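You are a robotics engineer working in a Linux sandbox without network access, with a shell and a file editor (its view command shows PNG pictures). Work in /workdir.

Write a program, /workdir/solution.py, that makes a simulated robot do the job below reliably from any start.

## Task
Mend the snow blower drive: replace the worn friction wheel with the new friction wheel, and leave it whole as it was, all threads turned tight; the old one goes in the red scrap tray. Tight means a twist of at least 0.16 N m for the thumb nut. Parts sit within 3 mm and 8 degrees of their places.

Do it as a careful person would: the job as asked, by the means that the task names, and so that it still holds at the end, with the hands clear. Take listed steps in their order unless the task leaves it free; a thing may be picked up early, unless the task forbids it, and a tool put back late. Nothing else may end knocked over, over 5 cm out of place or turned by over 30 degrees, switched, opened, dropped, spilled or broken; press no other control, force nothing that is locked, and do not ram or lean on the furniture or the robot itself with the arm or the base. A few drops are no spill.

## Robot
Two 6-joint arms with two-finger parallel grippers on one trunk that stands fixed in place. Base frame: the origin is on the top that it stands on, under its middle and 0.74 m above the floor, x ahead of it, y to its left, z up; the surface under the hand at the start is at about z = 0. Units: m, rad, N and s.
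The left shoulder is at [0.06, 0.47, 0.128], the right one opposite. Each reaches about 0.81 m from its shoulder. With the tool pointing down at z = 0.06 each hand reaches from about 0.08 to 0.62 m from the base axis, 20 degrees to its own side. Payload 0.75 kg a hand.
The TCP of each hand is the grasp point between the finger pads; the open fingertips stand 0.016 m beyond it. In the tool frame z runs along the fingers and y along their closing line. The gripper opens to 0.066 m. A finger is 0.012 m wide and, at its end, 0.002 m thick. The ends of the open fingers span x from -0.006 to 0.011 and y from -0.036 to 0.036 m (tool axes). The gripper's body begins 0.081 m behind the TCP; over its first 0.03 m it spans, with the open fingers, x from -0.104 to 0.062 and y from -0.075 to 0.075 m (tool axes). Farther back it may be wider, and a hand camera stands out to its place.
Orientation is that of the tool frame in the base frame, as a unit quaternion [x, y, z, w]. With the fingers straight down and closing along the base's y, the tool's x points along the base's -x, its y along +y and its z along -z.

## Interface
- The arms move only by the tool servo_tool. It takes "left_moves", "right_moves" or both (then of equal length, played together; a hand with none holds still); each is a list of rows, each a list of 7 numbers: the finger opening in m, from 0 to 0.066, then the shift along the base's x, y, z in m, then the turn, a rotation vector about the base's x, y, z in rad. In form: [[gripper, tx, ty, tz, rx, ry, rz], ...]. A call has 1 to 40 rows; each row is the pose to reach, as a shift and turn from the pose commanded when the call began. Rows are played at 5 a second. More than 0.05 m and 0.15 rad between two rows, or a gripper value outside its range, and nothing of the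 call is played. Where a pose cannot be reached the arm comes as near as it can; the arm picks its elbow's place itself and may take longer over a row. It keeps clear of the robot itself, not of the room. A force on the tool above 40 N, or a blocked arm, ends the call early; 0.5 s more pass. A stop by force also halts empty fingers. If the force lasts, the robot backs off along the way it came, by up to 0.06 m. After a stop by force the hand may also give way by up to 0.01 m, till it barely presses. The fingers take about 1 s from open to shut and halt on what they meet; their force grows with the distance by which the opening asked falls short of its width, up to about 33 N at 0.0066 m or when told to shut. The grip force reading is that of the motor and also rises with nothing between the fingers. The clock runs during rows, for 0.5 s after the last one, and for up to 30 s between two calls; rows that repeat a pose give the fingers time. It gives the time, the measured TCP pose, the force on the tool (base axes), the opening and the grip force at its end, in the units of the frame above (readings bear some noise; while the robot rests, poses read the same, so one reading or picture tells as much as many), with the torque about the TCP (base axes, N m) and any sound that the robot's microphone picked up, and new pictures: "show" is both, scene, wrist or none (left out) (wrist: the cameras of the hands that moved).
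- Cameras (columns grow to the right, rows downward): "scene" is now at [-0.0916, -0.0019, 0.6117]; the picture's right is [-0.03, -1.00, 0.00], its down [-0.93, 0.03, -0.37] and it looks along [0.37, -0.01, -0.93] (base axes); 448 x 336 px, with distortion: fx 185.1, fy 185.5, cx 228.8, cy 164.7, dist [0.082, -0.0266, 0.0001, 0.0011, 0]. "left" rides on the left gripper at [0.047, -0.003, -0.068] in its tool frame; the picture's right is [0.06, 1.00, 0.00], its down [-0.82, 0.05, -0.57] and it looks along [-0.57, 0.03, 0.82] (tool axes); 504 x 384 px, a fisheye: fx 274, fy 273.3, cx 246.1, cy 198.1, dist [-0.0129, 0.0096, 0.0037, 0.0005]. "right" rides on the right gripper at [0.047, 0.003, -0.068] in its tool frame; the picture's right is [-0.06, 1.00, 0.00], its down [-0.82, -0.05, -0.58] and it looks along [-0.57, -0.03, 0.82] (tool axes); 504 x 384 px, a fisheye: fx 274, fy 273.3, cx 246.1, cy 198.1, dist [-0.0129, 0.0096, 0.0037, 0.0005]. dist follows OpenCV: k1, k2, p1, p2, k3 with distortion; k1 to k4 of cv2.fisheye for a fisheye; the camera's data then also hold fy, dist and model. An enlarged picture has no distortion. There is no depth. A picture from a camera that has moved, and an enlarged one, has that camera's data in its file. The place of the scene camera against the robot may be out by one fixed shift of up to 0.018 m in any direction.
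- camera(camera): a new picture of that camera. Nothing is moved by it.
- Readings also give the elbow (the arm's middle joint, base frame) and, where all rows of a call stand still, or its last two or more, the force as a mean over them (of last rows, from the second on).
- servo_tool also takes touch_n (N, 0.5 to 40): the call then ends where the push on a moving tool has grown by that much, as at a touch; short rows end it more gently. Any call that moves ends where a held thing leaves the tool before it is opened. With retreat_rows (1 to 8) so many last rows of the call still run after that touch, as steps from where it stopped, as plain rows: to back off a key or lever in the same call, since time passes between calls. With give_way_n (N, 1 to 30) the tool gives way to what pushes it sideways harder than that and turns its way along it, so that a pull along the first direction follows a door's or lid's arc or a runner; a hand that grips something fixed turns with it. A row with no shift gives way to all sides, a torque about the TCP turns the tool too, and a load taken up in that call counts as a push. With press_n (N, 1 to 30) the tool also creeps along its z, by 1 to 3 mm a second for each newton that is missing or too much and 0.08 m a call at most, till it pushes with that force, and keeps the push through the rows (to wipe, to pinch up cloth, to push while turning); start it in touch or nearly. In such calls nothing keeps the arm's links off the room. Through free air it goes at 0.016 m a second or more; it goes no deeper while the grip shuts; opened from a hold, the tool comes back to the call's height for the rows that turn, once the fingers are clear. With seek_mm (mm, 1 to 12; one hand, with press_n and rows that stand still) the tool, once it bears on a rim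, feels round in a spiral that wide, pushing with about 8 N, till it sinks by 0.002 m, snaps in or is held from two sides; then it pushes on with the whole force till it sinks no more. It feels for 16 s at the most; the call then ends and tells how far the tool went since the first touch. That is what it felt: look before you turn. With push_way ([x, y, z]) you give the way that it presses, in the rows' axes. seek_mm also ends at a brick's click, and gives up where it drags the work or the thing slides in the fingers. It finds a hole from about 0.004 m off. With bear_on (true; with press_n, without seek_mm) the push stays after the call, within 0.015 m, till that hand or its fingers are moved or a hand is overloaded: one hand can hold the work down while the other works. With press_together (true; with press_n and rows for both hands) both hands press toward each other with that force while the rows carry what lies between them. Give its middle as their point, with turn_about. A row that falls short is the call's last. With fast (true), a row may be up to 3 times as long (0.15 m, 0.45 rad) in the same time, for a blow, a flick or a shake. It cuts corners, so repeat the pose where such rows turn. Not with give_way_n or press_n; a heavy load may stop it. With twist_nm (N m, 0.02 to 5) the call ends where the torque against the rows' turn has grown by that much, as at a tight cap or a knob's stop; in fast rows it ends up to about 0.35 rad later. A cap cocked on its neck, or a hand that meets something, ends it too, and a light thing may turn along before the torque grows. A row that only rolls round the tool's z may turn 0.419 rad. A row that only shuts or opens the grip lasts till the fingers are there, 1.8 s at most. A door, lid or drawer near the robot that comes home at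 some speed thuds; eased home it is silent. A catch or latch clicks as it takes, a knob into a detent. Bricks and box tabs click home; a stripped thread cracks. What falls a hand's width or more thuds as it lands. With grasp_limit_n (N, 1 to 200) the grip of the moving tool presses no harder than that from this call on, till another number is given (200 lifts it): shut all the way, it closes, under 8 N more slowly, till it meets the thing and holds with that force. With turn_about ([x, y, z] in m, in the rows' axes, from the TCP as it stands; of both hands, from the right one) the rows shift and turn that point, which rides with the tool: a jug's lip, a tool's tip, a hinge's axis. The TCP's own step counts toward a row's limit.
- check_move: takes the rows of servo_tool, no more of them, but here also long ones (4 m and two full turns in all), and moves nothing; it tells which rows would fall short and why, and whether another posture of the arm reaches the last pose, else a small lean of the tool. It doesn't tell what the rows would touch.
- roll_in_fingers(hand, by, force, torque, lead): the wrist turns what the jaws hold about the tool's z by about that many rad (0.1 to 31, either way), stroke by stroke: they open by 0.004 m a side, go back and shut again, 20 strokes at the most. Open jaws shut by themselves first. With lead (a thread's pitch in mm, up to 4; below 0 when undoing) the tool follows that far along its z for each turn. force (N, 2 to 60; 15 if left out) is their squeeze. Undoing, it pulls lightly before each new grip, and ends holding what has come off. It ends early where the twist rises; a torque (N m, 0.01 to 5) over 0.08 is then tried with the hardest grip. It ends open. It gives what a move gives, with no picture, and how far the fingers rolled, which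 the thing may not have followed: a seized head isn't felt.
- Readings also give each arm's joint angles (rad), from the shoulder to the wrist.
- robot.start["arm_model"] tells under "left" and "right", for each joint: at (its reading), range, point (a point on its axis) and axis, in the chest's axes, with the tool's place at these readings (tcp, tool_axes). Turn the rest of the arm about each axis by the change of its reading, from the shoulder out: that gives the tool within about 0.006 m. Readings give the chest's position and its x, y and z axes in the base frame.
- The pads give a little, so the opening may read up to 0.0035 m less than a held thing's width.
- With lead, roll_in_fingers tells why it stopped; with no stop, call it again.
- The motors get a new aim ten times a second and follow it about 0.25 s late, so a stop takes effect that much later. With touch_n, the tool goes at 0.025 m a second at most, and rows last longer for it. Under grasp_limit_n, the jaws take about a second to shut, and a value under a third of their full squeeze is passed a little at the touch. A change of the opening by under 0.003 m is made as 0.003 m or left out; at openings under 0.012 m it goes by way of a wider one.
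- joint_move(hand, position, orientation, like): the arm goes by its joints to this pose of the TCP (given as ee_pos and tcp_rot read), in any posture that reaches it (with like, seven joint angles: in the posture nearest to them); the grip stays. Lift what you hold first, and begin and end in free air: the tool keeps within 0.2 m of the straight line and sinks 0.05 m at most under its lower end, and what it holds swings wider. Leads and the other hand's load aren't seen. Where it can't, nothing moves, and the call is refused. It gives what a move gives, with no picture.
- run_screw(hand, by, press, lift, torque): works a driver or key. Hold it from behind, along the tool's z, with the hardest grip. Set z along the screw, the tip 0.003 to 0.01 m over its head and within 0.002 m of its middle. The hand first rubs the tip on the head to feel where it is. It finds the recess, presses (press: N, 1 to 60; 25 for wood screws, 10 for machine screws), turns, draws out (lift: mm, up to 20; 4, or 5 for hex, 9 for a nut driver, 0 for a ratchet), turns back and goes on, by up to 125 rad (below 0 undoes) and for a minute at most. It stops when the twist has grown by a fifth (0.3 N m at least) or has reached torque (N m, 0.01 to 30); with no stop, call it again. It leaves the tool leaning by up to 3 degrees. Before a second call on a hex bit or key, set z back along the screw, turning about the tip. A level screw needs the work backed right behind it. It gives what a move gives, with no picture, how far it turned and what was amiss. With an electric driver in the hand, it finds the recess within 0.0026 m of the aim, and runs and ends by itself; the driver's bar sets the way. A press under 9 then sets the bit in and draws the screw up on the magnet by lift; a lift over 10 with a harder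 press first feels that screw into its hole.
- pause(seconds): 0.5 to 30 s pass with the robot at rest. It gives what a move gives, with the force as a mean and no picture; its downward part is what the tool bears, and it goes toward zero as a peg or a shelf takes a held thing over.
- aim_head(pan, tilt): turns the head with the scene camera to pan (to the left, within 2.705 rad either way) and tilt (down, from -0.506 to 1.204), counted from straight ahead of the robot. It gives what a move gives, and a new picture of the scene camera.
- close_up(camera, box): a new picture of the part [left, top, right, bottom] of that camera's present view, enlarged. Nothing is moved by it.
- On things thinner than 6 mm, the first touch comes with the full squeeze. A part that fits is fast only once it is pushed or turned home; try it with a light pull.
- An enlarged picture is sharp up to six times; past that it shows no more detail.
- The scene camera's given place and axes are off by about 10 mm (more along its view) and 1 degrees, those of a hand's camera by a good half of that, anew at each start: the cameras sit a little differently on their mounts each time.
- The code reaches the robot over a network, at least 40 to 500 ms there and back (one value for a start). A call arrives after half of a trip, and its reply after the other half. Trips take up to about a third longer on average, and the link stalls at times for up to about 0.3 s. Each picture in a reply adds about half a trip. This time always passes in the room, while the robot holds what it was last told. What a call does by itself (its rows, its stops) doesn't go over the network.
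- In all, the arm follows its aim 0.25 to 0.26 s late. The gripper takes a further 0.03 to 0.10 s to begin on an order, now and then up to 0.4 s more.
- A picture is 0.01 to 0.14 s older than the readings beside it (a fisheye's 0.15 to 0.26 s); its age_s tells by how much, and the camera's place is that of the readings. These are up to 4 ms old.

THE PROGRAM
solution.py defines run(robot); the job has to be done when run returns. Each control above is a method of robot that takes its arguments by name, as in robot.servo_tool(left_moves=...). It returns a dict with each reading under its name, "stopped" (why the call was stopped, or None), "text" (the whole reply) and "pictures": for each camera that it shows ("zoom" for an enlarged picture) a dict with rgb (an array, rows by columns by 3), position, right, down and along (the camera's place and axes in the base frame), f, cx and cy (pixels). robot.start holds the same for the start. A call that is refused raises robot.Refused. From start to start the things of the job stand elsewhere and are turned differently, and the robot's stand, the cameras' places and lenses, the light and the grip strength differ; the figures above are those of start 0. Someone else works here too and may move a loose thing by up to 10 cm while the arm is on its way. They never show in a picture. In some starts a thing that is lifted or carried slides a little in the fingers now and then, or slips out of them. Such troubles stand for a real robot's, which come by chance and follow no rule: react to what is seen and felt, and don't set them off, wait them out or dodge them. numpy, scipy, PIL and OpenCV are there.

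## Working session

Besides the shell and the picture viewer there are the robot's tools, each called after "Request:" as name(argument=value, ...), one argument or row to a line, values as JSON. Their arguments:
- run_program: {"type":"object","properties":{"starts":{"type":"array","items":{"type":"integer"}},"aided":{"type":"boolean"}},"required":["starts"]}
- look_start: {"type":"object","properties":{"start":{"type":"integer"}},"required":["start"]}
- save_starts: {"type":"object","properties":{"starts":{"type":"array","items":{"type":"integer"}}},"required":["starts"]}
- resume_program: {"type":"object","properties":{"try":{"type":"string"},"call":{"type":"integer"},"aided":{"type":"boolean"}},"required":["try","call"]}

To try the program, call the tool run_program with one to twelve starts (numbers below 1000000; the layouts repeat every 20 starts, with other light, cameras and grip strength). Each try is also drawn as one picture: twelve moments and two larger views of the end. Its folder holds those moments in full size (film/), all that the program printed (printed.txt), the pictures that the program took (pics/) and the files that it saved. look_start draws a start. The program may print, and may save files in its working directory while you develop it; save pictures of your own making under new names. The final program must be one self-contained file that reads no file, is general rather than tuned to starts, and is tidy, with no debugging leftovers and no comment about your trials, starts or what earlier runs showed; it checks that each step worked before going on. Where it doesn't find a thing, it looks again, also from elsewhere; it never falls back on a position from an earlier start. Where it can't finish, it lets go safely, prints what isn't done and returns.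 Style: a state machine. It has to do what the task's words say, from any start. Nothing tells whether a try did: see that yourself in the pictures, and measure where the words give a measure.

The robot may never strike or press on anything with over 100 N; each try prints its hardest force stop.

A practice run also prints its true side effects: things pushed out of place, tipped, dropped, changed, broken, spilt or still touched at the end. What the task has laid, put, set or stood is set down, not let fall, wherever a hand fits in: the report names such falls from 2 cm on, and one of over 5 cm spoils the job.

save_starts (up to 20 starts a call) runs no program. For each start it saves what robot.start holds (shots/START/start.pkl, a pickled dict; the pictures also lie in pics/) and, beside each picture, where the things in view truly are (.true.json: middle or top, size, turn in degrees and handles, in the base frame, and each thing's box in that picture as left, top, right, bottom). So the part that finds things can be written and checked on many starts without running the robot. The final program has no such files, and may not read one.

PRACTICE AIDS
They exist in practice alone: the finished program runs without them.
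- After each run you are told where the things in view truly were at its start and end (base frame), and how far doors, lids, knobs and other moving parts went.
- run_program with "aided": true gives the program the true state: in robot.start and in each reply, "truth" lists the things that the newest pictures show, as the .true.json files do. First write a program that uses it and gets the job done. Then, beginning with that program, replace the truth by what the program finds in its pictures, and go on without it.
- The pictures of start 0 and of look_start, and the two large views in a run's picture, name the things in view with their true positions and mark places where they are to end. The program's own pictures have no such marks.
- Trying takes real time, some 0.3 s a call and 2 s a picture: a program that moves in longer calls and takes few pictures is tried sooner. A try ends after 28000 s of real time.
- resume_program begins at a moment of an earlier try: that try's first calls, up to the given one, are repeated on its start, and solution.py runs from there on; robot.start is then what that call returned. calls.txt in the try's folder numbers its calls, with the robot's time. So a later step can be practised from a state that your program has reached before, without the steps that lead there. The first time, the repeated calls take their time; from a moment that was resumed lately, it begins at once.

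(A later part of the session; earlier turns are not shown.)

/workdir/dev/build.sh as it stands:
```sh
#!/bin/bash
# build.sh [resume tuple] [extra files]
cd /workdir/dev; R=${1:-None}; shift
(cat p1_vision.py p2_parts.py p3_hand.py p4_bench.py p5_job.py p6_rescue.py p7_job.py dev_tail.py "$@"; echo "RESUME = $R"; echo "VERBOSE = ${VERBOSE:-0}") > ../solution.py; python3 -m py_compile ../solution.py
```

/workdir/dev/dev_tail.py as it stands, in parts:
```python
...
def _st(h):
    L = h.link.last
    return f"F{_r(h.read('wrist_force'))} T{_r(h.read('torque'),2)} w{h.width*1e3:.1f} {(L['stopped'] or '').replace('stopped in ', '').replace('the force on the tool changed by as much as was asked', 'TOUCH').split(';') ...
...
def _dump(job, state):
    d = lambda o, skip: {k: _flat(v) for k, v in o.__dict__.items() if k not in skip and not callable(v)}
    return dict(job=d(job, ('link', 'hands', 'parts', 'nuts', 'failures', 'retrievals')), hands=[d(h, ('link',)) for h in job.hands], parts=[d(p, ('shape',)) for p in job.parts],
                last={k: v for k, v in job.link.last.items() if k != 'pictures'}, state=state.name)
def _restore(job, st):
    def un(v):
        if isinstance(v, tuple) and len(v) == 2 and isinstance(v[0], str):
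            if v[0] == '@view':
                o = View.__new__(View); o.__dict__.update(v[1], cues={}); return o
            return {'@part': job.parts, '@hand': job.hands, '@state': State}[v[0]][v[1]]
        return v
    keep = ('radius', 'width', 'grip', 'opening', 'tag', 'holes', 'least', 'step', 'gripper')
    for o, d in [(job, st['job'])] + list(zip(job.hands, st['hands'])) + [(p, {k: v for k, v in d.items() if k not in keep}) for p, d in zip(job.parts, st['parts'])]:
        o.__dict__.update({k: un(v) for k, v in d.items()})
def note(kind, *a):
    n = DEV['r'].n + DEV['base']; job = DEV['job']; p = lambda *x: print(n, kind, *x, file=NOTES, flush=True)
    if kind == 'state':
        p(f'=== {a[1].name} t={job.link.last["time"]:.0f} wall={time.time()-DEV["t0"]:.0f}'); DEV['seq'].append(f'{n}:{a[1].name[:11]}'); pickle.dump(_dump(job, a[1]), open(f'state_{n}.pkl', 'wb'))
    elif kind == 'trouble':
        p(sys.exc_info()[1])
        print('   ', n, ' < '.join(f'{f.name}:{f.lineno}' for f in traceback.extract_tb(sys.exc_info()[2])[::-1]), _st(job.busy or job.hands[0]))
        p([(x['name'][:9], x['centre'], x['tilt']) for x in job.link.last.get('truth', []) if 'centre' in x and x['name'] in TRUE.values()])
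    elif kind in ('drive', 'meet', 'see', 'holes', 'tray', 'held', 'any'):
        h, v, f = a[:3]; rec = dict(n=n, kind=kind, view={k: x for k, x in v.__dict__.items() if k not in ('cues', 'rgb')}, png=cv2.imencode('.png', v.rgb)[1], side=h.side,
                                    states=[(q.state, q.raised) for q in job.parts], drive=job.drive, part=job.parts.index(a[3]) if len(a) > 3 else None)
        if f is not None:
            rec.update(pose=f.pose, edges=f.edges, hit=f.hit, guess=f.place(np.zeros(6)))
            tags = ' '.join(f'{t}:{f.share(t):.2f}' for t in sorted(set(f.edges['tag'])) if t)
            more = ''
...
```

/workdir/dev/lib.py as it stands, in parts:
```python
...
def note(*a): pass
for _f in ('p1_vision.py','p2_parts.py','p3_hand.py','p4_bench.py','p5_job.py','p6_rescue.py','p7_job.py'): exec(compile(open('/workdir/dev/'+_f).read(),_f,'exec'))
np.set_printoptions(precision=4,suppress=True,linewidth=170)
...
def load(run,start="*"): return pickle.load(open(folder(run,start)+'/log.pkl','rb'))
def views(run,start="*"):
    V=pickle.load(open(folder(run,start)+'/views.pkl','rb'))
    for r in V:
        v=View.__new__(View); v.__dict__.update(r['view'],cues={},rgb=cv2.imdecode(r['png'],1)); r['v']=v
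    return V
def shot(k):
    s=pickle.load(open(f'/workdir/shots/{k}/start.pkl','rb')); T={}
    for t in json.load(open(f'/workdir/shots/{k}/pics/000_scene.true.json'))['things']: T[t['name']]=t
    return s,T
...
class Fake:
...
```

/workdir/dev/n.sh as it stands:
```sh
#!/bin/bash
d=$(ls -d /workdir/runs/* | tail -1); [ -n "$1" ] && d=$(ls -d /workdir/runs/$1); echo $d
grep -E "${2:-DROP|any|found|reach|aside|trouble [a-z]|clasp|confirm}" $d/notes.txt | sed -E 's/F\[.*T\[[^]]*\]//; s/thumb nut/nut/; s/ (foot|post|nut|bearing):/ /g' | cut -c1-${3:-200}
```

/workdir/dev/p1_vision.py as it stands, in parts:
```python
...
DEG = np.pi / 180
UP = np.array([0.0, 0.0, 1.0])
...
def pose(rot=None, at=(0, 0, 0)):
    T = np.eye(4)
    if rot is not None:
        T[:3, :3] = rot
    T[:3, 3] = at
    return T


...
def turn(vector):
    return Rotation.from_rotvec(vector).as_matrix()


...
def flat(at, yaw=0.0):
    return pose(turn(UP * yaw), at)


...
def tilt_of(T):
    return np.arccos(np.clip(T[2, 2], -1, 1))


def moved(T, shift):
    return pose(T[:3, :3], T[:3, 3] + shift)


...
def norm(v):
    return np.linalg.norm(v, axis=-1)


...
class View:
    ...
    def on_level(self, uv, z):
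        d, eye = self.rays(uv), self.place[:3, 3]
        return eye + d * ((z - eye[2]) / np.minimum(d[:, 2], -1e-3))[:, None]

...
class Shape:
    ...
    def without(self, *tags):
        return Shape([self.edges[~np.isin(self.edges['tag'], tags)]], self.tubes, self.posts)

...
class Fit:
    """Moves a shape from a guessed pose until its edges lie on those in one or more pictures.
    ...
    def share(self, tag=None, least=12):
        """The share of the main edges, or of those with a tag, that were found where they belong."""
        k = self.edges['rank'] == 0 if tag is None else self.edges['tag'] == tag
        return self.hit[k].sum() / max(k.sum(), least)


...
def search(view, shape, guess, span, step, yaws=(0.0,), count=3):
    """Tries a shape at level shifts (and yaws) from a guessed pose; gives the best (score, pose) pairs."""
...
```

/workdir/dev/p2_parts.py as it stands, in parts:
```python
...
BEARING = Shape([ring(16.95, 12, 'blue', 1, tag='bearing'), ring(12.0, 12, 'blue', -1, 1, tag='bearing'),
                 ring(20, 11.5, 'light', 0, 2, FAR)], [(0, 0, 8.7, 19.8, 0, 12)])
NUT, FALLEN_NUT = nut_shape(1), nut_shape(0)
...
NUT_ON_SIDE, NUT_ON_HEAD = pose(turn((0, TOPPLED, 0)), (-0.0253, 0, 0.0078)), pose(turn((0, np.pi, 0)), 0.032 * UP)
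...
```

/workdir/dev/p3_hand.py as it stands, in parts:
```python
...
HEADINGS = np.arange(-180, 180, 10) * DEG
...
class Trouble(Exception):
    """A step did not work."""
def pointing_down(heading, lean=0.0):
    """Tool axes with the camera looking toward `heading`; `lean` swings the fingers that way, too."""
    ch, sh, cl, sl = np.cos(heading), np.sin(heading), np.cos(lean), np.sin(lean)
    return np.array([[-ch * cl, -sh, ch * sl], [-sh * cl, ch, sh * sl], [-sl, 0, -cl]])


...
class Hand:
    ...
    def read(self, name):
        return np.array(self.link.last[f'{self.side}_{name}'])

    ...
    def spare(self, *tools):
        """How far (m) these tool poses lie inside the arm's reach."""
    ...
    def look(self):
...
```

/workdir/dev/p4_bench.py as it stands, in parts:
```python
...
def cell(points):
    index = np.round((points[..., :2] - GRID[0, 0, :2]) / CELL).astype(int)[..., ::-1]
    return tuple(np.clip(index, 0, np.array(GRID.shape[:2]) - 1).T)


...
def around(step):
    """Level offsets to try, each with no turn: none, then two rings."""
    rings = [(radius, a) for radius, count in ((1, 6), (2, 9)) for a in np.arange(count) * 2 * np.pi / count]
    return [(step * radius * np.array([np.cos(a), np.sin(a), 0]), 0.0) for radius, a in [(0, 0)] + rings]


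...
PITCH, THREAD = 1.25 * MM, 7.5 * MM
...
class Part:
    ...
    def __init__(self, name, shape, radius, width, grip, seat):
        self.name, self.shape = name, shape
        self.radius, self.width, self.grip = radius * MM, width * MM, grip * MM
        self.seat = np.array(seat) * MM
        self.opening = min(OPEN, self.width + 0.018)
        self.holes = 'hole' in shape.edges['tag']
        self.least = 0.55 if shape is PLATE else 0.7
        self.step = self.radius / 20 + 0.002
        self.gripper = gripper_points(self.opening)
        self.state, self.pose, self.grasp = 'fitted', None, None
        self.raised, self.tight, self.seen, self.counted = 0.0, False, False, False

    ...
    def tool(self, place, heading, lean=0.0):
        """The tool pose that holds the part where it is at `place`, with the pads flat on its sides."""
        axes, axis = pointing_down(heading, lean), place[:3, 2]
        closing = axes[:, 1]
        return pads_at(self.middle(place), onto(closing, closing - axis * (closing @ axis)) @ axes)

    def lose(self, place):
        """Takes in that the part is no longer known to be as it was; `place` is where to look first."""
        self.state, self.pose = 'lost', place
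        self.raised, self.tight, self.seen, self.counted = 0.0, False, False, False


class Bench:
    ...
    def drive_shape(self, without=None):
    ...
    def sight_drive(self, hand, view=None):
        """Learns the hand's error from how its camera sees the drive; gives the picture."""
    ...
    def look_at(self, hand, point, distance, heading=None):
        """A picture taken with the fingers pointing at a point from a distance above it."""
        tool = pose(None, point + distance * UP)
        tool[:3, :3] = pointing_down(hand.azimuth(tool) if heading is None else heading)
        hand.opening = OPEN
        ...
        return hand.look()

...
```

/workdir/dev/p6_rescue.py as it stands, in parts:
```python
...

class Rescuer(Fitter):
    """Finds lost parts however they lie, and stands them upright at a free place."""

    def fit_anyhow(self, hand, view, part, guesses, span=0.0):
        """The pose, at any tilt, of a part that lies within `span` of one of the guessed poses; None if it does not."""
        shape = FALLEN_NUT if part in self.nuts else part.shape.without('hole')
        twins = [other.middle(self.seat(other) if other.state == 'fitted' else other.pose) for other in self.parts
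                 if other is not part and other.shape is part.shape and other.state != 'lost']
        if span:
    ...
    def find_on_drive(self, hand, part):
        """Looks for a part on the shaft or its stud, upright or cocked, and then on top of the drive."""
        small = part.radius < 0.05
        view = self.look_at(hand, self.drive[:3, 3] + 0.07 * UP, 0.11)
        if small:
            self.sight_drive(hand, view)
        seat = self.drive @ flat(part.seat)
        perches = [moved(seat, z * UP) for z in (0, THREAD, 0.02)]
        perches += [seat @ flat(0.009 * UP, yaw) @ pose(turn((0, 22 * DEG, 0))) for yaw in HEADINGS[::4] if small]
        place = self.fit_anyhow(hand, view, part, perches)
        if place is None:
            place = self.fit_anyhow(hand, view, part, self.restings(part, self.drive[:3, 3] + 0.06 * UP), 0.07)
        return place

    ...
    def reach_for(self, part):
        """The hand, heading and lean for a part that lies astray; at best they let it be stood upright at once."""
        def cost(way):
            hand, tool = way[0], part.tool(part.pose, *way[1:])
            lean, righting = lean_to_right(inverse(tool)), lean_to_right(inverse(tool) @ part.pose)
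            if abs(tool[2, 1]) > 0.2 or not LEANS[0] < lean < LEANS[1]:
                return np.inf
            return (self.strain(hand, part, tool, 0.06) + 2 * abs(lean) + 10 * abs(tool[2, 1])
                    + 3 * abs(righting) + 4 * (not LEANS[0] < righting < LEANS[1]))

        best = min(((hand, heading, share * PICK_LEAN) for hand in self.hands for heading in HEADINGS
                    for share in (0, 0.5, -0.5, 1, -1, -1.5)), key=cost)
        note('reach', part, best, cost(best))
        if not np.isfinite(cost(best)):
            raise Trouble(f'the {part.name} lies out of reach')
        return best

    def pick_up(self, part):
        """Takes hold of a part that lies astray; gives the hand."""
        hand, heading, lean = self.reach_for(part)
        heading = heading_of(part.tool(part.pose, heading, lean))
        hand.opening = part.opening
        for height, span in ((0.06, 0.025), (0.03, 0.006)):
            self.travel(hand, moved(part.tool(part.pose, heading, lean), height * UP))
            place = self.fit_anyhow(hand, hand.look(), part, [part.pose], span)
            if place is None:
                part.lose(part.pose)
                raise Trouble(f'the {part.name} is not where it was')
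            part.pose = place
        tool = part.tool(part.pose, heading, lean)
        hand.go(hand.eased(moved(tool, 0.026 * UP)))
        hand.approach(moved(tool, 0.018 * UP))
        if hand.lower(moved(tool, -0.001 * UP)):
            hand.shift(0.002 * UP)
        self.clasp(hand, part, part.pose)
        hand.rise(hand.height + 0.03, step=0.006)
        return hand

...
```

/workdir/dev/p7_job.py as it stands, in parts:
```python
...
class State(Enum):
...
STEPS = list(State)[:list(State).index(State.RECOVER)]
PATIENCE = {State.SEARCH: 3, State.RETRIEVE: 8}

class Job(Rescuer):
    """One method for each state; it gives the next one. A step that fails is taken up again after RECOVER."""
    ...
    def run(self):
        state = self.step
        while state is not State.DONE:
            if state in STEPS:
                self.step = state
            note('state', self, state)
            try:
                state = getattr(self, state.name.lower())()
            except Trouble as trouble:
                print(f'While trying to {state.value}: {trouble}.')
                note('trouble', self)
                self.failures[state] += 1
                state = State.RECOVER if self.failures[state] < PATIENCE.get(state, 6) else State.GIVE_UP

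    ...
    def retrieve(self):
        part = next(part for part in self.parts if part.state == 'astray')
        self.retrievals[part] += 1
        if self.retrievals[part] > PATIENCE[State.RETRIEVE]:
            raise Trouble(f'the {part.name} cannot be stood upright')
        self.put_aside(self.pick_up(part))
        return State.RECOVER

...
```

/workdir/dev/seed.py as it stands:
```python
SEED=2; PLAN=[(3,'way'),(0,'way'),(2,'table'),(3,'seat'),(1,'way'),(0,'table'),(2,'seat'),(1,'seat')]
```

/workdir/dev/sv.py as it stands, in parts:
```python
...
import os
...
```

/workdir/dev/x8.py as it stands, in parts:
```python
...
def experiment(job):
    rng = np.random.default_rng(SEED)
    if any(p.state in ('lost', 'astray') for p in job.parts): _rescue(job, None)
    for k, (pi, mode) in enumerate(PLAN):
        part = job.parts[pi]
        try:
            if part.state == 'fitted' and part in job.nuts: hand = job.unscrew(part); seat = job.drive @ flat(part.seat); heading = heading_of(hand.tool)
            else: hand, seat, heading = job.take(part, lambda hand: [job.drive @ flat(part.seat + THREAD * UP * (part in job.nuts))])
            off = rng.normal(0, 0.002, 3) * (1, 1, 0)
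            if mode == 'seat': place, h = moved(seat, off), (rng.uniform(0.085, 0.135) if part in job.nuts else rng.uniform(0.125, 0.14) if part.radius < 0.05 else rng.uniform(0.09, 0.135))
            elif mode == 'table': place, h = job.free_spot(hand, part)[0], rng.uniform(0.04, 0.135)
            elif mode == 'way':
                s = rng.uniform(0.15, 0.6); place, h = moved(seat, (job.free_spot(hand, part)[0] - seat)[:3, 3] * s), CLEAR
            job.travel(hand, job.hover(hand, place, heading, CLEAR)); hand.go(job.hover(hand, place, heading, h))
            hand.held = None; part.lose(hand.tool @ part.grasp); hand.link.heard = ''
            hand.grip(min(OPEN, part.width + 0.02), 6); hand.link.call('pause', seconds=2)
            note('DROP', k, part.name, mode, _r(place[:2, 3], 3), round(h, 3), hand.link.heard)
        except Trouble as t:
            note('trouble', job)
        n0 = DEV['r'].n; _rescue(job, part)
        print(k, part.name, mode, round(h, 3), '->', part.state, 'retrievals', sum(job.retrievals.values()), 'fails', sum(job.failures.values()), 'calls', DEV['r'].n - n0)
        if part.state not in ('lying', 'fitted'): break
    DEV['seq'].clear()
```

Request:
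resume_program(
  try="030_start4",
  call=848,
  aided=true,
)

```text
start 4: the program ran to its end; ended at 2078 s after 164 calls; force stops 0; side effects: none; picture: runs/033_start4/film.png
truly, at the start (base frame, m): new friction wheel middle [0.192, -0.284, 0.012], turned -155.0 degrees; clamp plate middle [0.24, 0.0, 0.061], turned -90.0 degrees; thumb nut middle [0.29, 0.0, 0.073], turned -90.0 degrees; thumb nut middle [0.215, 0.043, 0.073], turned -90.0 degrees; thumb nut middle [0.215, -0.043, 0.073], turned -90.0 degrees; ball bearing middle [0.24, 0.0, 0.111], turned -90.0 degrees; worn friction wheel middle [0.24, 0.0, 0.062], turned -90.0 degrees; scrap top [0.23, 0.27, 0.004], turned -90.0 degrees; leaflet middle [0.463, 0.149, 0.133], turned -88.0 degrees; red scrap tray middle [0.23, 0.27, 0.013], turned -90.0 degrees
truly, at the end (base frame, m): new friction wheel middle [0.24, -0.001, 0.062], turned -91.0 degrees; clamp plate middle [0.24, -0.001, 0.061], turned -91.0 degrees; thumb nut middle [0.349, -0.142, 0.017], turned 155.0 degrees; thumb nut middle [0.298, 0.48, 0.017], turned 153.0 degrees; thumb nut middle [0.344, -0.014, 0.012], turned -178.0 degrees; ball bearing middle [0.365, 0.517, 0.006], turned 22.0 degrees; worn friction wheel middle [0.231, 0.271, 0.016], turned -119.0 degrees; scrap top [0.23, 0.27, 0.004], turned -90.0 degrees; red scrap tray middle [0.23, 0.27, 0.013], turned -90.0 degrees; leaflet middle [0.478, 0.157, 0.133], turned -84.0 degrees
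While trying to find a lost part: the thumb nut is not to be found.
    942 locate:1591 < search:1823 < run:1713 F[-2.4,-1.5,-1.2] T[0.0,-0.05,-0.05] w65.9  
While trying to find a lost part: the thumb nut is not to be found.
    974 locate:1591 < search:1823 < run:1713 F[-3.0,-1.5,-1.2] T[0.05,-0.02,-0.04] w65.9  
While trying to find a lost part: the thumb nut is not to be found.
    1006 locate:1591 < search:1823 < run:1713 F[-3.0,-1.7,-1.2] T[0.03,-0.04,-0.01] w65.9  
Not done: screw the thumb nuts on tight; put the bearing on; push the bearing home; check the whole.
0 thumb nut way 0.135 -> lost retrievals 0 fails 3 calls 101
wall 262
```

```bash
cd /workdir/dev; ./n.sh "" "DROP|found|reach|aside|trouble [a-z]|confirm" | head -70
```

```text
/workdir/runs/033_start4
854 found nut astray [470.2,-77.1,12.1] tilt 83 raised 0.0 [([0.466, -0.076, 0.013], 39.0, 82)]
855 reach nut right hd -10 lean -30 cost 28.6
873 aside nut [335.0,-140.0,26.0] hd 80 lean 48 cost 0.8
890 found nut lying [347.9,-140.2,22.3] tilt 4 raised 0.0 [([0.349, -0.142, 0.017], 155.0, 0)]
911 DROP 0 nut way [0.219,-0.068] 0.135 
942 trouble the nut is not to be found
974 trouble the nut is not to be found
1006 trouble the nut is not to be found
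```

```bash
cd /workdir/dev; ./n.sh "" "any" | awk '$1>911 && $1<943' | cut -c1-170; python3 sv.py 4 0.7 33:4:$(grep -E "^9(1[2-9]|[23].|4[0-2]) any" ../runs/033_start4/notes.txt | cut -d' ' -f1 | uniq | head -7 | paste -sd,)
```

```text
914 any r 0.21 0.00 0.16 0.50 x[0.7,-2.4,0.6,-0.4,0.9,0.0] n61 mid[223.6,-49.3,89.4] tilt23 dir-18 [([0.344, -0.014, 0.012], -178.0, 77)]
914 any r 0.38 0.50 0.29 0.36 x[-0.1,-1.6,-1.0,-2.3,-5.3,-0.0] n47 mid[302.6,-15.2,73.7] tilt71 dir142 [([0.344, -0.014, 0.012], -178.0, 77)]
920 any l 0.26 0.00 0.23 0.30 x[-0.0,0.6,3.2,-0.3,-0.1,0.0] n72 mid[255.0,189.0,14.7] tilt76 dir20 [([0.344, -0.014, 0.012], -178.0, 77)]
926 any r 0.28 0.17 0.19 0.43 x[0.1,0.5,-0.5,-4.2,3.4,0.0] n71 mid[228.7,-84.6,13.7] tilt80 dir-156 [([0.344, -0.014, 0.012], -178.0, 77)]
928 any r 0.54 0.00 1.00 0.35 x[1.5,-2.6,-4.6,0.3,-0.2,-0.0] n82 mid[351.5,-132.8,10.6] tilt180 dir-49 [([0.349, -0.142, 0.017], 155.0, 0)]
933 any l 0.34 0.00 0.45 0.39 x[1.8,-0.1,2.1,-0.1,-0.2,-0.0] n70 mid[314.7,301.6,12.7] tilt76 dir100 [([0.298, 0.48, 0.017], 153.0, 0)]
935 any l 0.71 0.00 0.67 0.58 x[1.8,4.2,1.5,0.9,0.5,0.0] n21 mid[182.3,349.1,27.5] tilt1 dir-59 [([0.298, 0.48, 0.017], 153.0, 0)]
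940 any r 0.00 0.00 0.00 0.00 x[0.0,0.0,0.0,0.0,0.0,0.0] n30 mid[371.7,-509.3,13.9] tilt76 dir-40 [([0.349, -0.142, 0.017], 155.0, 0)]
942 any r 0.54 0.00 1.00 0.35 x[-2.3,-2.2,-4.2,-0.6,-0.5,-0.0] n82 mid[339.5,-134.8,10.2] tilt179 dir51 [([0.349, -0.142, 0.017], 155.0, 0)]
```

View /workdir/pics/m.png

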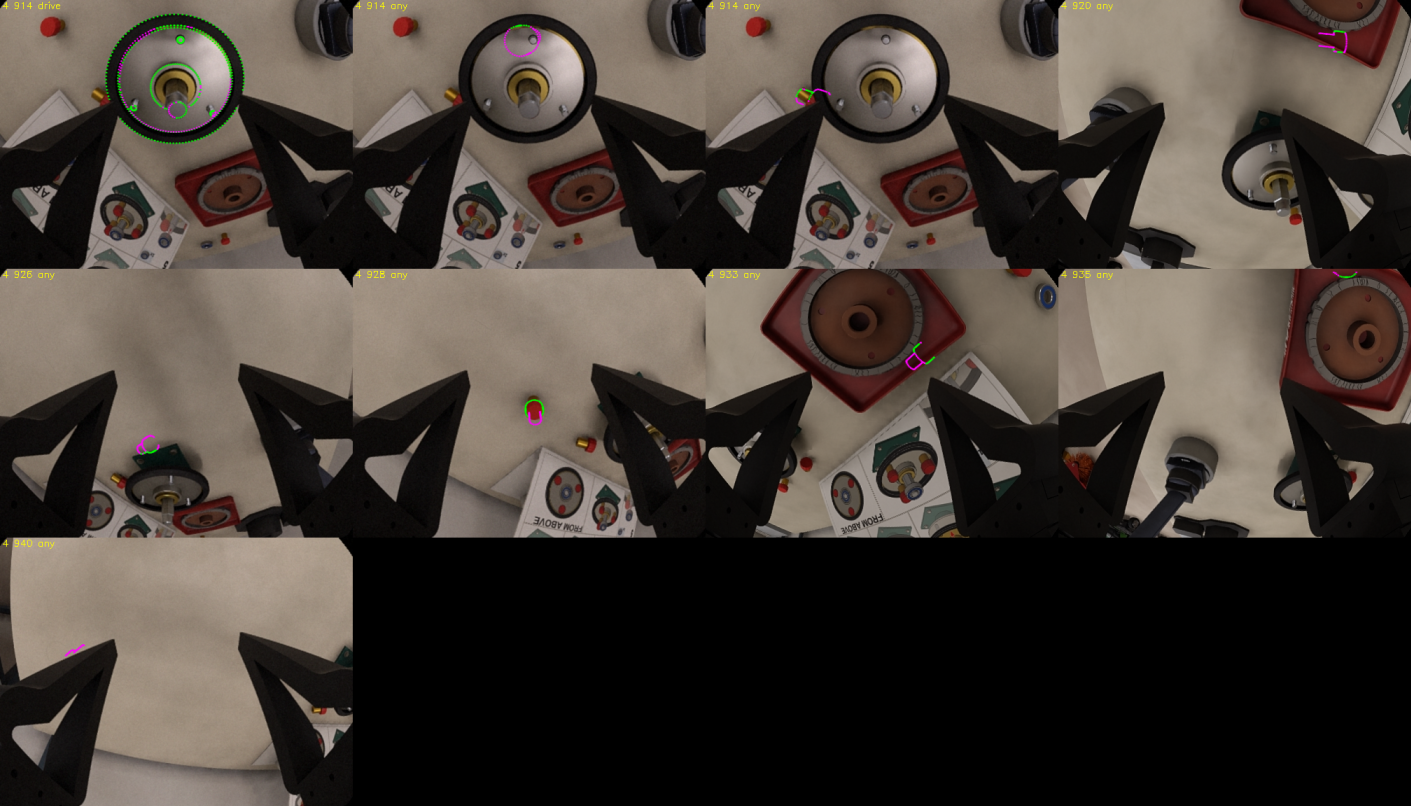

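```bash
cd /workdir/dev; python3 - <<'E'
def sub(f, a, b):
    s=open(f).read(); assert s.count(a)==1,(f,a,s.count(a)); open(f,'w').write(s.replace(a,b))
f='p6_rescue.py'
s=open(f).read(); a=s.index("class Rescuer"); b=s.index("        if place is None:\n            raise Trouble(f'the {part.name} is not to be found')")
open(f,'w').write(s[:a].rstrip('\n')+'''
NUT_RESTS = [np.eye(4), NUT_ON_HEAD, *(flat((0, 0, 0), yaw) @ NUT_ON_SIDE for yaw in HEADINGS[::2])]


def red_patches(view, z):
    """Where on the level z the picture shows red patches of about the size of a thumb nut's head."""
    r, g, _ = cv2.split(cv2.GaussianBlur(view.rgb.astype(np.float32), (0, 0), 1))
    _, _, stats, centres = cv2.connectedComponentsWithStats((r - g > 0.28 * (r + g + 20)).astype(np.uint8))
    points = view.on_level(centres[np.isfinite(centres[:, 0])], z) if len(centres) > 1 else np.zeros((1, 3))
    size = np.sqrt(stats[:, cv2.CC_STAT_AREA]) * norm(points - view.place[:3, 3]) / view.f[0]
    return points[(size > 0.011) & (size < 0.036)]


class Rescuer(Fitter):
    """Finds lost parts however they lie, and stands them upright at a free place."""

    def fit_anyhow(self, hand, view, part, guesses):
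        """The pose, at any tilt, of a part that lies about as one of the first guesses says; None if it does not."""
        twins = [other.middle(self.seat(other) if other.state == 'fitted' else other.pose) for other in self.parts
                 if other is not part and other.shape is part.shape and other.state != 'lost']
        guesses = [T for T in guesses if all(norm(part.middle(T) - twin) > 0.024 for twin in twins)]
        fits = [Fit(view, part.loose, T, [0.004, 0.004, 0.004, 0.08, 0.08, 0.01], T @ flat(part.grip * UP),
                    others=[(self.drive_shape(), self.drive)]) for T in guesses[:12]]
        fit = max(fits, key=lambda fit: fit.share(least=36), default=None)
        note('any', hand, view, fit, part)
        return fit.pose if fit and fit.share(least=36) > part.least + 0.05 else None

    def restings(self, view, part, centre, span):
        """The poses, likeliest first, in which a part may rest on the level of a point and within `span` of it."""
        if part in self.nuts:
            spots = [spot - 0.018 * UP for spot in red_patches(view, centre[2] + 0.018)]
            starts, span = [flat(spot) @ rest for spot in spots if norm(spot - centre) < span for rest in NUT_RESTS], 0.014
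        else:
            starts = [flat(centre)]
        found = [found for T in starts for found in search(view, part.loose, T, span, part.step, count=1 + 5 // len(starts))]
        return [T for _, T in sorted(found, key=lambda found: -found[0]) if self.room[1][cell(T[:3, 3])] > 0]

    def find_on_drive(self, hand, part):
        """Looks for a part on the shaft or its stud, upright or cocked, then on top of the drive and beside it."""
        small, middle = part.radius < 0.05, self.drive[:3, 3]
        view = self.look_at(hand, middle + 0.07 * UP, 0.11)
        if small:
            self.sight_drive(hand, view)
        seat = self.drive @ flat(part.seat)
        perches = [moved(seat, z * UP) for z in (0, THREAD, 0.02)]
        perches += [seat @ flat(0.009 * UP, yaw) @ pose(turn((0, 22 * DEG, 0))) for yaw in HEADINGS[::4] if small]
        place = self.fit_anyhow(hand, view, part, perches)
        for centre, span in ((middle + 0.058 * UP, 0.075), (middle, 0.25)):
            if place is None:
                place = self.fit_anyhow(hand, view, part, self.restings(view, part, centre, span))
        return place

    def find_on_table(self, part, point):
        """Looks for a part round a point of the table, if a hand can safely get over it."""
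        hand = min(self.hands, key=lambda hand: norm(hand.shoulder - point) - 0.1 * (hand is self.busy))
        if self.room[1][cell(point)] < 0.08 or hand.spare(pose(pointing_down(0), point + 0.17 * UP)) < -0.07:
            return None
        view = self.look_at(hand, point, 0.17)
        return self.fit_anyhow(hand, view, part, self.restings(view, part, point, 0.3))

    def locate(self, part):
        """Looks for a lost part at its last place, then round about, and takes in how it lies."""
        last = part.middle(part.pose) * (1, 1, 0)
        near_drive = norm(last - self.drive[:3, 3]) < 0.1
        place = self.find_on_drive(self.busy, part) if near_drive else None
        for offset, _ in around(0.15)[1 if near_drive else 0:]:
            if place is None:
                place = self.find_on_table(part, last + offset)
'''+s[b:])
sub(f,'''            place = self.fit_anyhow(hand, hand.look(), part, [part.pose], span)
''','''            view = hand.look()
            place = self.fit_anyhow(hand, view, part, [T for _, T in search(view, part.loose, part.pose, span, part.step)])
''')
sub(f,"    points = view.on_level(centres[np.isfinite(centres[:, 0])], z) if len(centres) > 1 else np.zeros((1, 3))\n","    points = view.on_level(np.nan_to_num(centres), z)\n")
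f='p4_bench.py'
sub(f,"        self.name, self.shape = name, shape\n","        self.name, self.shape = name, shape\n        self.loose = FALLEN_NUT if shape is NUT else shape.without('hole')\n")
sub('dev_tail.py',"'step', 'gripper')","'step', 'gripper', 'loose')")
sub('dev_tail.py',"d(p, ('shape',))","d(p, ('shape', 'loose'))")
E
cat > t13.py <<'E'
from lib import *
import lib
S=pickle.load(open('/workdir/runs/033_start4/state_911.pkl','rb')); j=Job(Fake(shot(0)[0]))
j.room,j.drive,j.tray=S['job']['room'],S['job']['drive'],S['job']['tray']
for p,d in zip(j.parts,S['parts']): p.state,p.pose,p.raised=d['state'],d['pose'],d['raised']
def nt(k,h,v,f,p): print('   ', None if f is None else (round(f.share(least=36),2), np.round(p.middle(f.pose)*1e3), round(tilt_of(f.pose)/DEG)))
lib.note=nt; done=set()
for r in views(33,4):
    if r['kind']=='any' and 911<r['n']<943 and r['n'] not in done:
        done.add(r['n']); v=r['v']; t=time.time(); pt=v.tool[:3,3]*(1,1,0); print(r['n'],len(red_patches(v,0.018)),end='')
        j.fit_anyhow(None,v,j.nuts[2],j.restings(v,j.nuts[2],pt,0.3))
print(time.time()-t)
bad=0;n=0
for run,sts in ((27,(13,15,17,18,19)),(24,(1,4,6,7,9,10,11,12,14,16))):
  for st in sts:
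    for r in views(run,st):
        if r['kind']=='see' and r['part'] in (1,2,3) and 'pose' in r:
            P=red_patches(r['v'],0.026); n+=1
            if not len(P) or norm((P-r['pose'][:3,3])[:,:2]).min()>0.008: bad+=1; print(st,r['n'],len(P))
print(n,bad)
E
python3 t13.py
```

```text
914 6    (np.float64(0.98), array([337.,  -4.,  14.]), 75)
920 1    None
926 5    None
928 8    (np.float64(0.71), array([332.,  -0.,  14.]), 77)
933 10    (np.float64(0.94), array([344.,  -9.,  14.]), 79)
935 1    None
940 3    None
942 2    (np.float64(0.61), array([324.,  -3.,  16.]), 75)
0.2108020782470703
13 385 4
15 338 3
15 378 6
17 299 0
17 333 1
18 320 2
18 356 1
19 215 0
19 295 0
19 295 0
19 331 1
19 331 1
1 301 0
1 346 0
1 386 4
4 336 0
4 336 0
6 318 1
6 318 1
6 350 2
7 219 1
9 220 0
9 337 3
10 300 0
10 338 0
10 338 0
11 301 0
11 341 1
11 341 1
12 312 0
12 312 0
12 348 1
12 348 1
14 338 1
16 300 1
16 339 1
16 339 1
196 37
```

```bash
cd /workdir/dev; sed -i "s/ and 'pose' in r:/ and 'pose' in r and r['hit'][r['edges']['rank']==0].sum()>25:/" t13.py; python3 t13.py | tail -n +10; echo "SEED=3; PLAN=[(0,'way'),(2,'table'),(3,'seat'),(1,'way'),(0,'table'),(2,'seat'),(1,'seat')]" > seed.py; ./build.sh "(33,4,911)" x8.py seed.py
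```

```text
153 0
```

Request:
resume_program(
  try="033_start4",
  call=911,
  aided=true,
)

```text
start 4: the program ran to its end; ended at 2064 s after 149 calls; force stops 0; side effects: none; picture: runs/034_start4/film.png
truly, at the start (base frame, m): new friction wheel middle [0.192, -0.284, 0.012], turned -155.0 degrees; clamp plate middle [0.24, 0.0, 0.061], turned -90.0 degrees; thumb nut middle [0.29, 0.0, 0.073], turned -90.0 degrees; thumb nut middle [0.215, 0.043, 0.073], turned -90.0 degrees; thumb nut middle [0.215, -0.043, 0.073], turned -90.0 degrees; ball bearing middle [0.24, 0.0, 0.111], turned -90.0 degrees; worn friction wheel middle [0.24, 0.0, 0.062], turned -90.0 degrees; scrap top [0.23, 0.27, 0.004], turned -90.0 degrees; leaflet middle [0.463, 0.149, 0.133], turned -88.0 degrees; red scrap tray middle [0.23, 0.27, 0.013], turned -90.0 degrees
truly, at the end (base frame, m): new friction wheel middle [0.239, 0.0, 0.062], turned -90.0 degrees; clamp plate middle [0.239, 0.0, 0.061], turned -90.0 degrees; thumb nut middle [0.349, -0.142, 0.017], turned 155.0 degrees; thumb nut middle [0.298, 0.48, 0.017], turned 153.0 degrees; thumb nut middle [0.251, -0.164, 0.017], turned 120.0 degrees; ball bearing middle [0.29, 0.214, 0.019], turned -108.0 degrees; worn friction wheel middle [0.231, 0.271, 0.016], turned -119.0 degrees; scrap top [0.23, 0.27, 0.004], turned -90.0 degrees; red scrap tray middle [0.23, 0.27, 0.013], turned -90.0 degrees; leaflet middle [0.478, 0.157, 0.133], turned -84.0 degrees
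While trying to find a lost part: the bearing is not to be found.
    1019 locate:1603 < search:1836 < run:1726 F[-1.6,-2.8,-0.8] T[0.02,-0.01,-0.01] w65.9  
While trying to find a lost part: the bearing is not to be found.
    1036 locate:1603 < search:1836 < run:1726 F[-2.2,-3.2,-0.7] T[0.01,-0.06,-0.02] w65.9  
While trying to find a lost part: the bearing is not to be found.
    1054 locate:1603 < search:1836 < run:1726 F[-1.4,-3.9,-1.9] T[-0.01,0.01,-0.04] w65.9  
Not done: screw the thumb nuts on tight; put the bearing on; push the bearing home; check the whole.
0 bearing way 0.135 -> lost retrievals 0 fails 3 calls 57
wall 163
```

```bash
cd /workdir/dev; ./n.sh "" "DROP|found|reach|aside|trouble [a-z]|confirm" | head -70
```

```text
/workdir/runs/034_start4
914 found nut astray [337.3,-3.7,14.3] tilt 75 raised 0.0 [([0.344, -0.014, 0.012], -178.0, 77)]
915 reach nut right hd 100 lean 30 cost 22.4
936 aside nut [240.0,-170.0,14.0] hd 40 lean 38 cost 5.2
951 found nut astray [252.7,-170.9,16.6] tilt 78 raised 0.0 [([0.245, -0.176, 0.012], 105.0, 78)]
952 reach nut right hd 30 lean -30 cost 4.0
964 aside nut [240.0,-170.0,26.0] hd 90 lean 47 cost 0.9
980 found nut lying [251.0,-162.7,23.0] tilt 3 raised 0.0 [([0.251, -0.164, 0.017], 120.0, 0)]
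1003 DROP 0 bearing way [0.291,0.212] 0.135 thud
1019 trouble the bearing is not to be found
1036 trouble the bearing is not to be found
1054 trouble the bearing is not to be found
```

```bash
cd /workdir/dev; ./n.sh "" "any" | awk '$1>1003 && $1<1020' | cut -c1-170; python3 sv.py 3 0.8 34:4:$(grep -E "^10(0[4-9]|1.) any" ../runs/034_start4/notes.txt | cut -d' ' -f1 | uniq | head -3 | paste -sd,)
```

```text
1007 any l 0.54 0.43 x[-1.8,-0.5,-1.1,2.2,5.2,-0.0] n50 mid[295.2,206.9,5.9] tilt6 dir-23 [([0.29, 0.214, 0.019], -108.0, 32)]
1009 any l 0.28 0.16 x[-0.4,0.3,-0.2,0.4,-0.6,0.0] n32 mid[215.6,212.8,6.8] tilt1 dir-147 [([0.29, 0.214, 0.019], -108.0, 32)]
1011 any l 0.44 0.44 x[-0.8,-0.1,-0.7,4.2,2.6,0.0] n50 mid[290.2,217.4,6.3] tilt5 dir-59 [([0.29, 0.214, 0.019], -108.0, 32)]
1014 any l 0.58 0.54 x[-0.5,-0.8,1.3,-1.8,0.1,-0.0] n33 mid[237.6,279.1,8.3] tilt2 dir88 [([0.29, 0.214, 0.019], -108.0, 32)]
1019 any r 0.58 0.56 x[-1.6,2.1,0.2,-0.9,0.9,-0.0] n26 mid[266.5,-47.9,7.2] tilt1 dir44 [([0.29, 0.214, 0.019], -108.0, 32)]
```

View /workdir/pics/m.png

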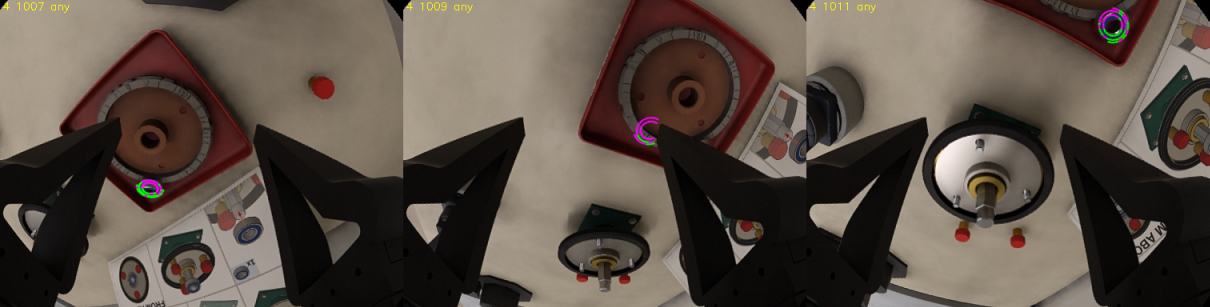

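```bash
cd /workdir/dev; python3 - <<'E'
def sub(f, a, b):
    s=open(f).read(); assert s.count(a)==1,(f,a,s.count(a)); open(f,'w').write(s.replace(a,b))
f='p6_rescue.py'
s=open(f).read(); a=s.index("NUT_RESTS ="); b=s.index("class Rescuer")
open(f,'w').write(s[:a]+'''RED, BLUE = (0, 1), (2, 0)


def patches(view, colour, z):
    """Where on the level z the picture shows patches of a colour that are about as large as a small part."""
    more, less = np.moveaxis(cv2.GaussianBlur(view.rgb.astype(np.float32), (0, 0), 0.8)[..., colour], -1, 0)
    mask = (more - less > 0.27 * (more + less + 20)).astype(np.uint8)
    _, _, stats, centres = cv2.connectedComponentsWithStats(mask)
    points = view.on_level(np.nan_to_num(centres), z)
    size = np.sqrt(stats[:, cv2.CC_STAT_AREA]) * norm(points - view.place[:3, 3]) / view.f[0]
    return points[(size > 0.008) & (size < 0.036)]


def all_round(T, count):
    return [flat((0, 0, 0), yaw) @ T for yaw in np.arange(count) * 2 * np.pi / count]


def rests(part):
    """The ways in which a part may come to rest after a fall."""
    if part.shape is NUT:
        return [np.eye(4), NUT_ON_HEAD, *all_round(NUT_ON_SIDE, 18)]
    tilts = np.array([25, 45] if part.shape is BEARING else [12, 24]) * DEG
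    propped = [pose(turn((0, tilt, 0)), part.radius * np.sin(tilt) * UP) for tilt in tilts]
    return [np.eye(4), *(T for way in propped for T in all_round(way, 9))]


'''+s[b:])
s=open(f).read(); a=s.index("        if part in self.nuts:\n            spots"); b=s.index("        return [T for _, T in sorted(found")
open(f,'w').write(s[:a]+'''        if part.radius < 0.05:
            spots = patches(view, RED if part in self.nuts else BLUE, centre[2] + 0.016) - 0.016 * UP
        else:
            spots = [T[:3, 3] for _, T in search(view, part.loose, flat(centre), span, part.step)]
        found = [search(view, part.loose, flat(spot) @ rest, 5 * part.step, part.step, count=1)[0]
                 for spot in spots if norm(spot - centre) < span for rest in rests(part)]
'''+s[b:])
sub(f,'''        perches += [seat @ flat(0.009 * UP, yaw) @ pose(turn((0, 22 * DEG, 0))) for yaw in HEADINGS[::4] if small]
''','''        perches += [seat @ T for T in all_round(pose(turn((0, 22 * DEG, 0)), 0.009 * UP), 9) if small]
''')
E
sed -i 's/red_patches(v,0.018)/patches(v,RED,0.018)/; s/red_patches(r\[.v.\],0.026)/patches(r["v"],RED if r["part"] else BLUE,0.026 if r["part"] else 0.012)/; s/in (1,2,3)/in (0,1,2,3)/' t13.py; python3 t13.py; echo "SEED=4; PLAN=[(0,'seat'),(2,'table'),(3,'seat'),(1,'seat'),(0,'seat'),(2,'seat'),(1,'seat')]" > seed.py; grep state ../runs/034_start4/notes.txt | awk '$1>1000' | head -2; ./build.sh "(34,4,1003)" x8.py seed.py
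```

```text
914 8    (np.float64(0.98), array([338.,  -3.,  14.]), 75)
920 2    (np.float64(0.6), array([256., 235.,  13.]), 76)
926 5    None
928 8    (np.float64(0.69), array([334.,  -1.,  11.]), 77)
933 11    (np.float64(0.94), array([345., -10.,  13.]), 80)
935 3    (np.float64(0.41), array([220., 276.,  15.]), 76)
940 3    None
942 2    (np.float64(0.59), array([324.,  -2.,  16.]), 75)
0.1979062557220459
18 49 0
4 300 1
218 2
1003 state === RECOVER t=1951 wall=110
1005 state === SEARCH t=1955 wall=111
```

Request:
resume_program(
  try="034_start4",
  call=1003,
  aided=true,
)

```text
start 4: the program ran to its end; ended at 2267 s after 173 calls; force stops 0; side effects: none; picture: runs/035_start4/film.png
truly, at the start (base frame, m): new friction wheel middle [0.192, -0.284, 0.012], turned -155.0 degrees; clamp plate middle [0.24, 0.0, 0.061], turned -90.0 degrees; thumb nut middle [0.29, 0.0, 0.073], turned -90.0 degrees; thumb nut middle [0.215, 0.043, 0.073], turned -90.0 degrees; thumb nut middle [0.215, -0.043, 0.073], turned -90.0 degrees; ball bearing middle [0.24, 0.0, 0.111], turned -90.0 degrees; worn friction wheel middle [0.24, 0.0, 0.062], turned -90.0 degrees; scrap top [0.23, 0.27, 0.004], turned -90.0 degrees; leaflet middle [0.463, 0.149, 0.133], turned -88.0 degrees; red scrap tray middle [0.23, 0.27, 0.013], turned -90.0 degrees
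truly, at the end (base frame, m): new friction wheel middle [0.239, 0.0, 0.062], turned -90.0 degrees; clamp plate middle [0.239, 0.0, 0.061], turned -90.0 degrees; thumb nut middle [0.349, -0.142, 0.017], turned 155.0 degrees; thumb nut middle [0.292, 0.485, 0.017], turned 61.0 degrees; thumb nut middle [0.057, -0.023, 0.017], turned -160.0 degrees; ball bearing middle [0.24, 0.0, 0.112], turned 138.0 degrees; worn friction wheel middle [0.23, 0.273, 0.016], turned -119.0 degrees; scrap top [0.23, 0.27, 0.004], turned -90.0 degrees; red scrap tray middle [0.23, 0.27, 0.013], turned -90.0 degrees; leaflet middle [0.478, 0.157, 0.133], turned -84.0 degrees
0 bearing seat 0.126 -> fitted retrievals 0 fails 0 calls 5
1 thumb nut table 0.057 -> lying retrievals 0 fails 0 calls 5
While trying to find a lost part: the thumb nut is not to be found.
    1152 locate:1617 < search:1850 < run:1740 F[-2.4,-1.4,-1.1] T[0.01,-0.01,-0.06] w65.9  
While trying to pick up a fallen part: the thumb nut lies out of reach.
    1163 reach_for:1642 < pick_up:1647 < retrieve:1858 < run:1740 F[-0.2,2.0,-1.1] T[-0.02,-0.05,0.02] w65.6  
While trying to pick up a fallen part: the thumb nut lies out of reach.
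    1164 reach_for:1642 < pick_up:1647 < retrieve:1858 < run:1740 F[-0.7,2.2,-0.7] T[-0.04,-0.05,-0.02] w65.6  
While trying to pick up a fallen part: the thumb nut lies out of reach.
    1165 reach_for:1642 < pick_up:1647 < retrieve:1858 < run:1740 F[-1.3,2.3,-1.1] T[0.01,-0.03,0.06] w65.6  
While trying to pick up a fallen part: the thumb nut lies out of reach.
    1166 reach_for:1642 < pick_up:1647 < retrieve:1858 < run:1740 F[-0.4,2.1,-1.2] T[-0.01,-0.02,0.03] w65.6  
While trying to pick up a fallen part: the thumb nut lies out of reach.
    1167 reach_for:1642 < pick_up:1647 < retrieve:1858 < run:1740 F[-0.7,1.7,-0.1] T[-0.04,-0.03,0.02] w65.6  
While trying to pick up a fallen part: the thumb nut lies out of reach.
    1168 reach_for:1642 < pick_up:1647 < retrieve:1858 < run:1740 F[-0.6,1.7,-0.7] T[-0.01,-0.03,0.05] w65.6  
While trying to pick up a fallen part: the thumb nut lies out of reach.
    1169 reach_for:1642 < pick_up:1647 < retrieve:1858 < run:1740 F[-0.1,1.9,-0.1] T[-0.03,-0.05,0.01] w65.6  
While trying to pick up a fallen part: the thumb nut lies out of reach.
    1170 reach_for:1642 < pick_up:1647 < retrieve:1858 < run:1740 F[-0.5,1.6,0.3] T[-0.09,-0.02,0.0] w65.6  
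Not done: screw the thumb nuts on tight; put the bearing on; push the bearing home; check the whole.
2 thumb nut seat 0.109 -> astray retrievals 8 fails 9 calls 56
wall 129
```

```bash
cd /workdir/dev; ./n.sh "" "DROP|found|reach|aside|trouble [a-z]|confirm" | head -70
```

```text
/workdir/runs/035_start4
1011 found bearing astray [287.3,215.8,17.3] tilt 30 raised 0.0 [([0.29, 0.214, 0.019], -108.0, 32)]
1012 reach bearing left hd -40 lean 15 cost 19.4
1026 aside bearing [365.0,515.0,7.0] hd -40 lean 47 cost 1.3
1042 found bearing lying [365.2,515.6,6.8] tilt 1 raised 0.0 [([0.367, 0.515, 0.006], -105.0, 0)]
1068 DROP 0 bearing seat [0.237,-0.0] 0.126 
1072 found bearing fitted [238.8,-0.0,112.5] tilt 1 raised 0.0 [([0.24, 0.0, 0.112], 138.0, 0)]
1094 DROP 1 nut table [0.29,0.485] 0.057 
1098 found nut lying [290.4,485.8,23.5] tilt 1 raised 0.0 [([0.292, 0.485, 0.017], 61.0, 0)]
1120 DROP 2 nut seat [0.211,-0.043] 0.109 
1152 trouble the nut is not to be found
1162 found nut astray [55.8,-27.7,13.4] tilt 72 raised 0.0 [([0.057, -0.023, 0.017], -160.0, 180)]
1163 reach nut right hd -180 lean -0 cost inf
1163 trouble the nut lies out of reach
1164 reach nut right hd -180 lean -0 cost inf
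1164 trouble the nut lies out of reach
1165 reach nut right hd -180 lean -0 cost inf
1165 trouble the nut lies out of reach
1166 reach nut right hd -180 lean -0 cost inf
1166 trouble the nut lies out of reach
1167 reach nut right hd -180 lean -0 cost inf
1167 trouble the nut lies out of reach
1168 reach nut right hd -180 lean -0 cost inf
1168 trouble the nut lies out of reach
1169 reach nut right hd -180 lean -0 cost inf
1169 trouble the nut lies out of reach
1170 reach nut right hd -180 lean -0 cost inf
1170 trouble the nut lies out of reach
```

```bash
cd /workdir/dev; python3 - <<'E'
def sub(f, a, b):
    s=open(f).read(); assert s.count(a)==1,(f,a,s.count(a)); open(f,'w').write(s.replace(a,b))
sub('p6_rescue.py',"            raise Trouble(f'the {part.name} lies out of reach')","            part.lose(part.pose)\n            raise Trouble(f'the {part.name} lies out of reach')")
sub('p7_job.py',"PATIENCE = {State.SEARCH: 3, State.RETRIEVE: 8}","MOST_FAILURES, MOST_SEARCHES, MOST_RETRIEVALS = 6, 3, 8")
sub('p7_job.py',"                state = State.RECOVER if self.failures[state] < PATIENCE.get(state, 6) else State.GIVE_UP","                most = MOST_SEARCHES if state is State.SEARCH else MOST_FAILURES\n                state = State.RECOVER if self.failures[state] < most else State.GIVE_UP")
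sub('p7_job.py',"""        if self.retrievals[part] > PATIENCE[State.RETRIEVE]:
            raise Trouble(f'the {part.name} cannot be stood upright')
""","""        if self.retrievals[part] > MOST_RETRIEVALS:
            return State.GIVE_UP
""")
sub('x8.py',"        if part.state not in ('lying', 'fitted'): break","        if part.state not in ('lying', 'fitted'): part.state = 'scrapped'")
sub('x8.py',"        part = job.parts[pi]\n","        part = job.parts[pi]\n        if part.state == 'scrapped': continue\n")
sub('dev_tail.py',"print('   ', n, ' < '.join(f'{f.name}:{f.lineno}' for f in traceback.extract_tb(sys.exc_info()[2])[::-1]), _st(job.busy or job.hands[0]))","print('   ', n, '<'.join(f.name for f in traceback.extract_tb(sys.exc_info()[2])[:1:-1])); p('#', _st(job.busy or job.hands[0]))")
E
echo "SEED=5; PLAN=[(6,'seat'),(6,'seat'),(6,'table'),(4,'table'),(6,'way'),(4,'way')]" > seed.py; ./build.sh "(27,17,387)" x8.py seed.py
```

```text
(no output)
```

Request:
resume_program(
  try="027_start17",
  call=387,
  aided=true,
)

```text
start 17: the program crashed; ended at 912 s after 91 calls; force stops 0; side effects: friction wheel is still touched; picture: runs/036_start17/film.png
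truly, at the start (base frame, m): new friction wheel middle [0.209, -0.265, 0.012], turned 104.0 degrees; clamp plate middle [0.19, -0.05, 0.061], turned -90.0 degrees; thumb nut middle [0.24, -0.05, 0.073], turned -90.0 degrees; thumb nut middle [0.165, -0.007, 0.073], turned -90.0 degrees; thumb nut middle [0.165, -0.093, 0.073], turned -90.0 degrees; ball bearing middle [0.19, -0.05, 0.111], turned -90.0 degrees; worn friction wheel middle [0.19, -0.05, 0.062], turned -90.0 degrees; scrap top [0.18, 0.22, 0.004], turned -90.0 degrees; leaflet middle [0.391, 0.236, 0.133], turned -91.0 degrees; red scrap tray middle [0.18, 0.22, 0.013], turned -90.0 degrees
truly, at the end (base frame, m): new friction wheel middle [0.191, -0.053, 0.165], turned 150.0 degrees; clamp plate middle [0.396, -0.28, 0.008], turned -112.0 degrees; thumb nut middle [0.36, -0.103, 0.017], turned 104.0 degrees; thumb nut middle [0.395, -0.161, 0.017], turned -88.0 degrees; ball bearing middle [0.317, -0.168, 0.006], turned -92.0 degrees; worn friction wheel middle [0.176, 0.217, 0.016], turned -122.0 degrees; scrap top [0.18, 0.22, 0.004], turned -90.0 degrees; red scrap tray middle [0.18, 0.22, 0.013], turned -90.0 degrees; leaflet middle [0.391, 0.236, 0.133], turned -91.0 degrees
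0 new wheel seat 0.103 -> fitted retrievals 0 fails 0 calls 5
1 new wheel seat 0.092 -> fitted retrievals 0 fails 0 calls 5
421:RECOVER 423:SEARCH 425:RECOVER 426:SCREW_NUTS 454:RECOVER 456:SEARCH 458:RECOVER 459:SCREW_NUTS wall 63
Traceback (most recent call last):
  File "solution.py", line 1969, in run
    if 'experiment' in globals(): experiment(job)
                                  ~~~~~~~~~~^^^^^
  File "solution.py", line 2001, in experiment
    elif mode == 'table': place, h = job.free_spot(hand, part)[0], rng.uniform(0.04, 0.135)
                                     ~~~~~~~~~~~~~~~~~~~~~~~~~^^^
IndexError: list index out of range
```

```bash
cd /workdir/dev; ./n.sh "" "DROP|found|reach|aside|trouble [a-z]|confirm" | head -70
```

```text
/workdir/runs/036_start17
421 DROP 0 new wheel seat [0.199,-0.05] 0.103 
425 found new wheel fitted [201.5,-45.0,68.2] tilt 0 raised 0.0 [([0.191, -0.05, 0.062], 150.0, 0)]
454 DROP 1 new wheel seat [0.203,-0.048] 0.092 
458 found new wheel fitted [201.2,-48.1,66.9] tilt 0 raised 0.0 [([0.19, -0.05, 0.062], 150.0, 0)]
```

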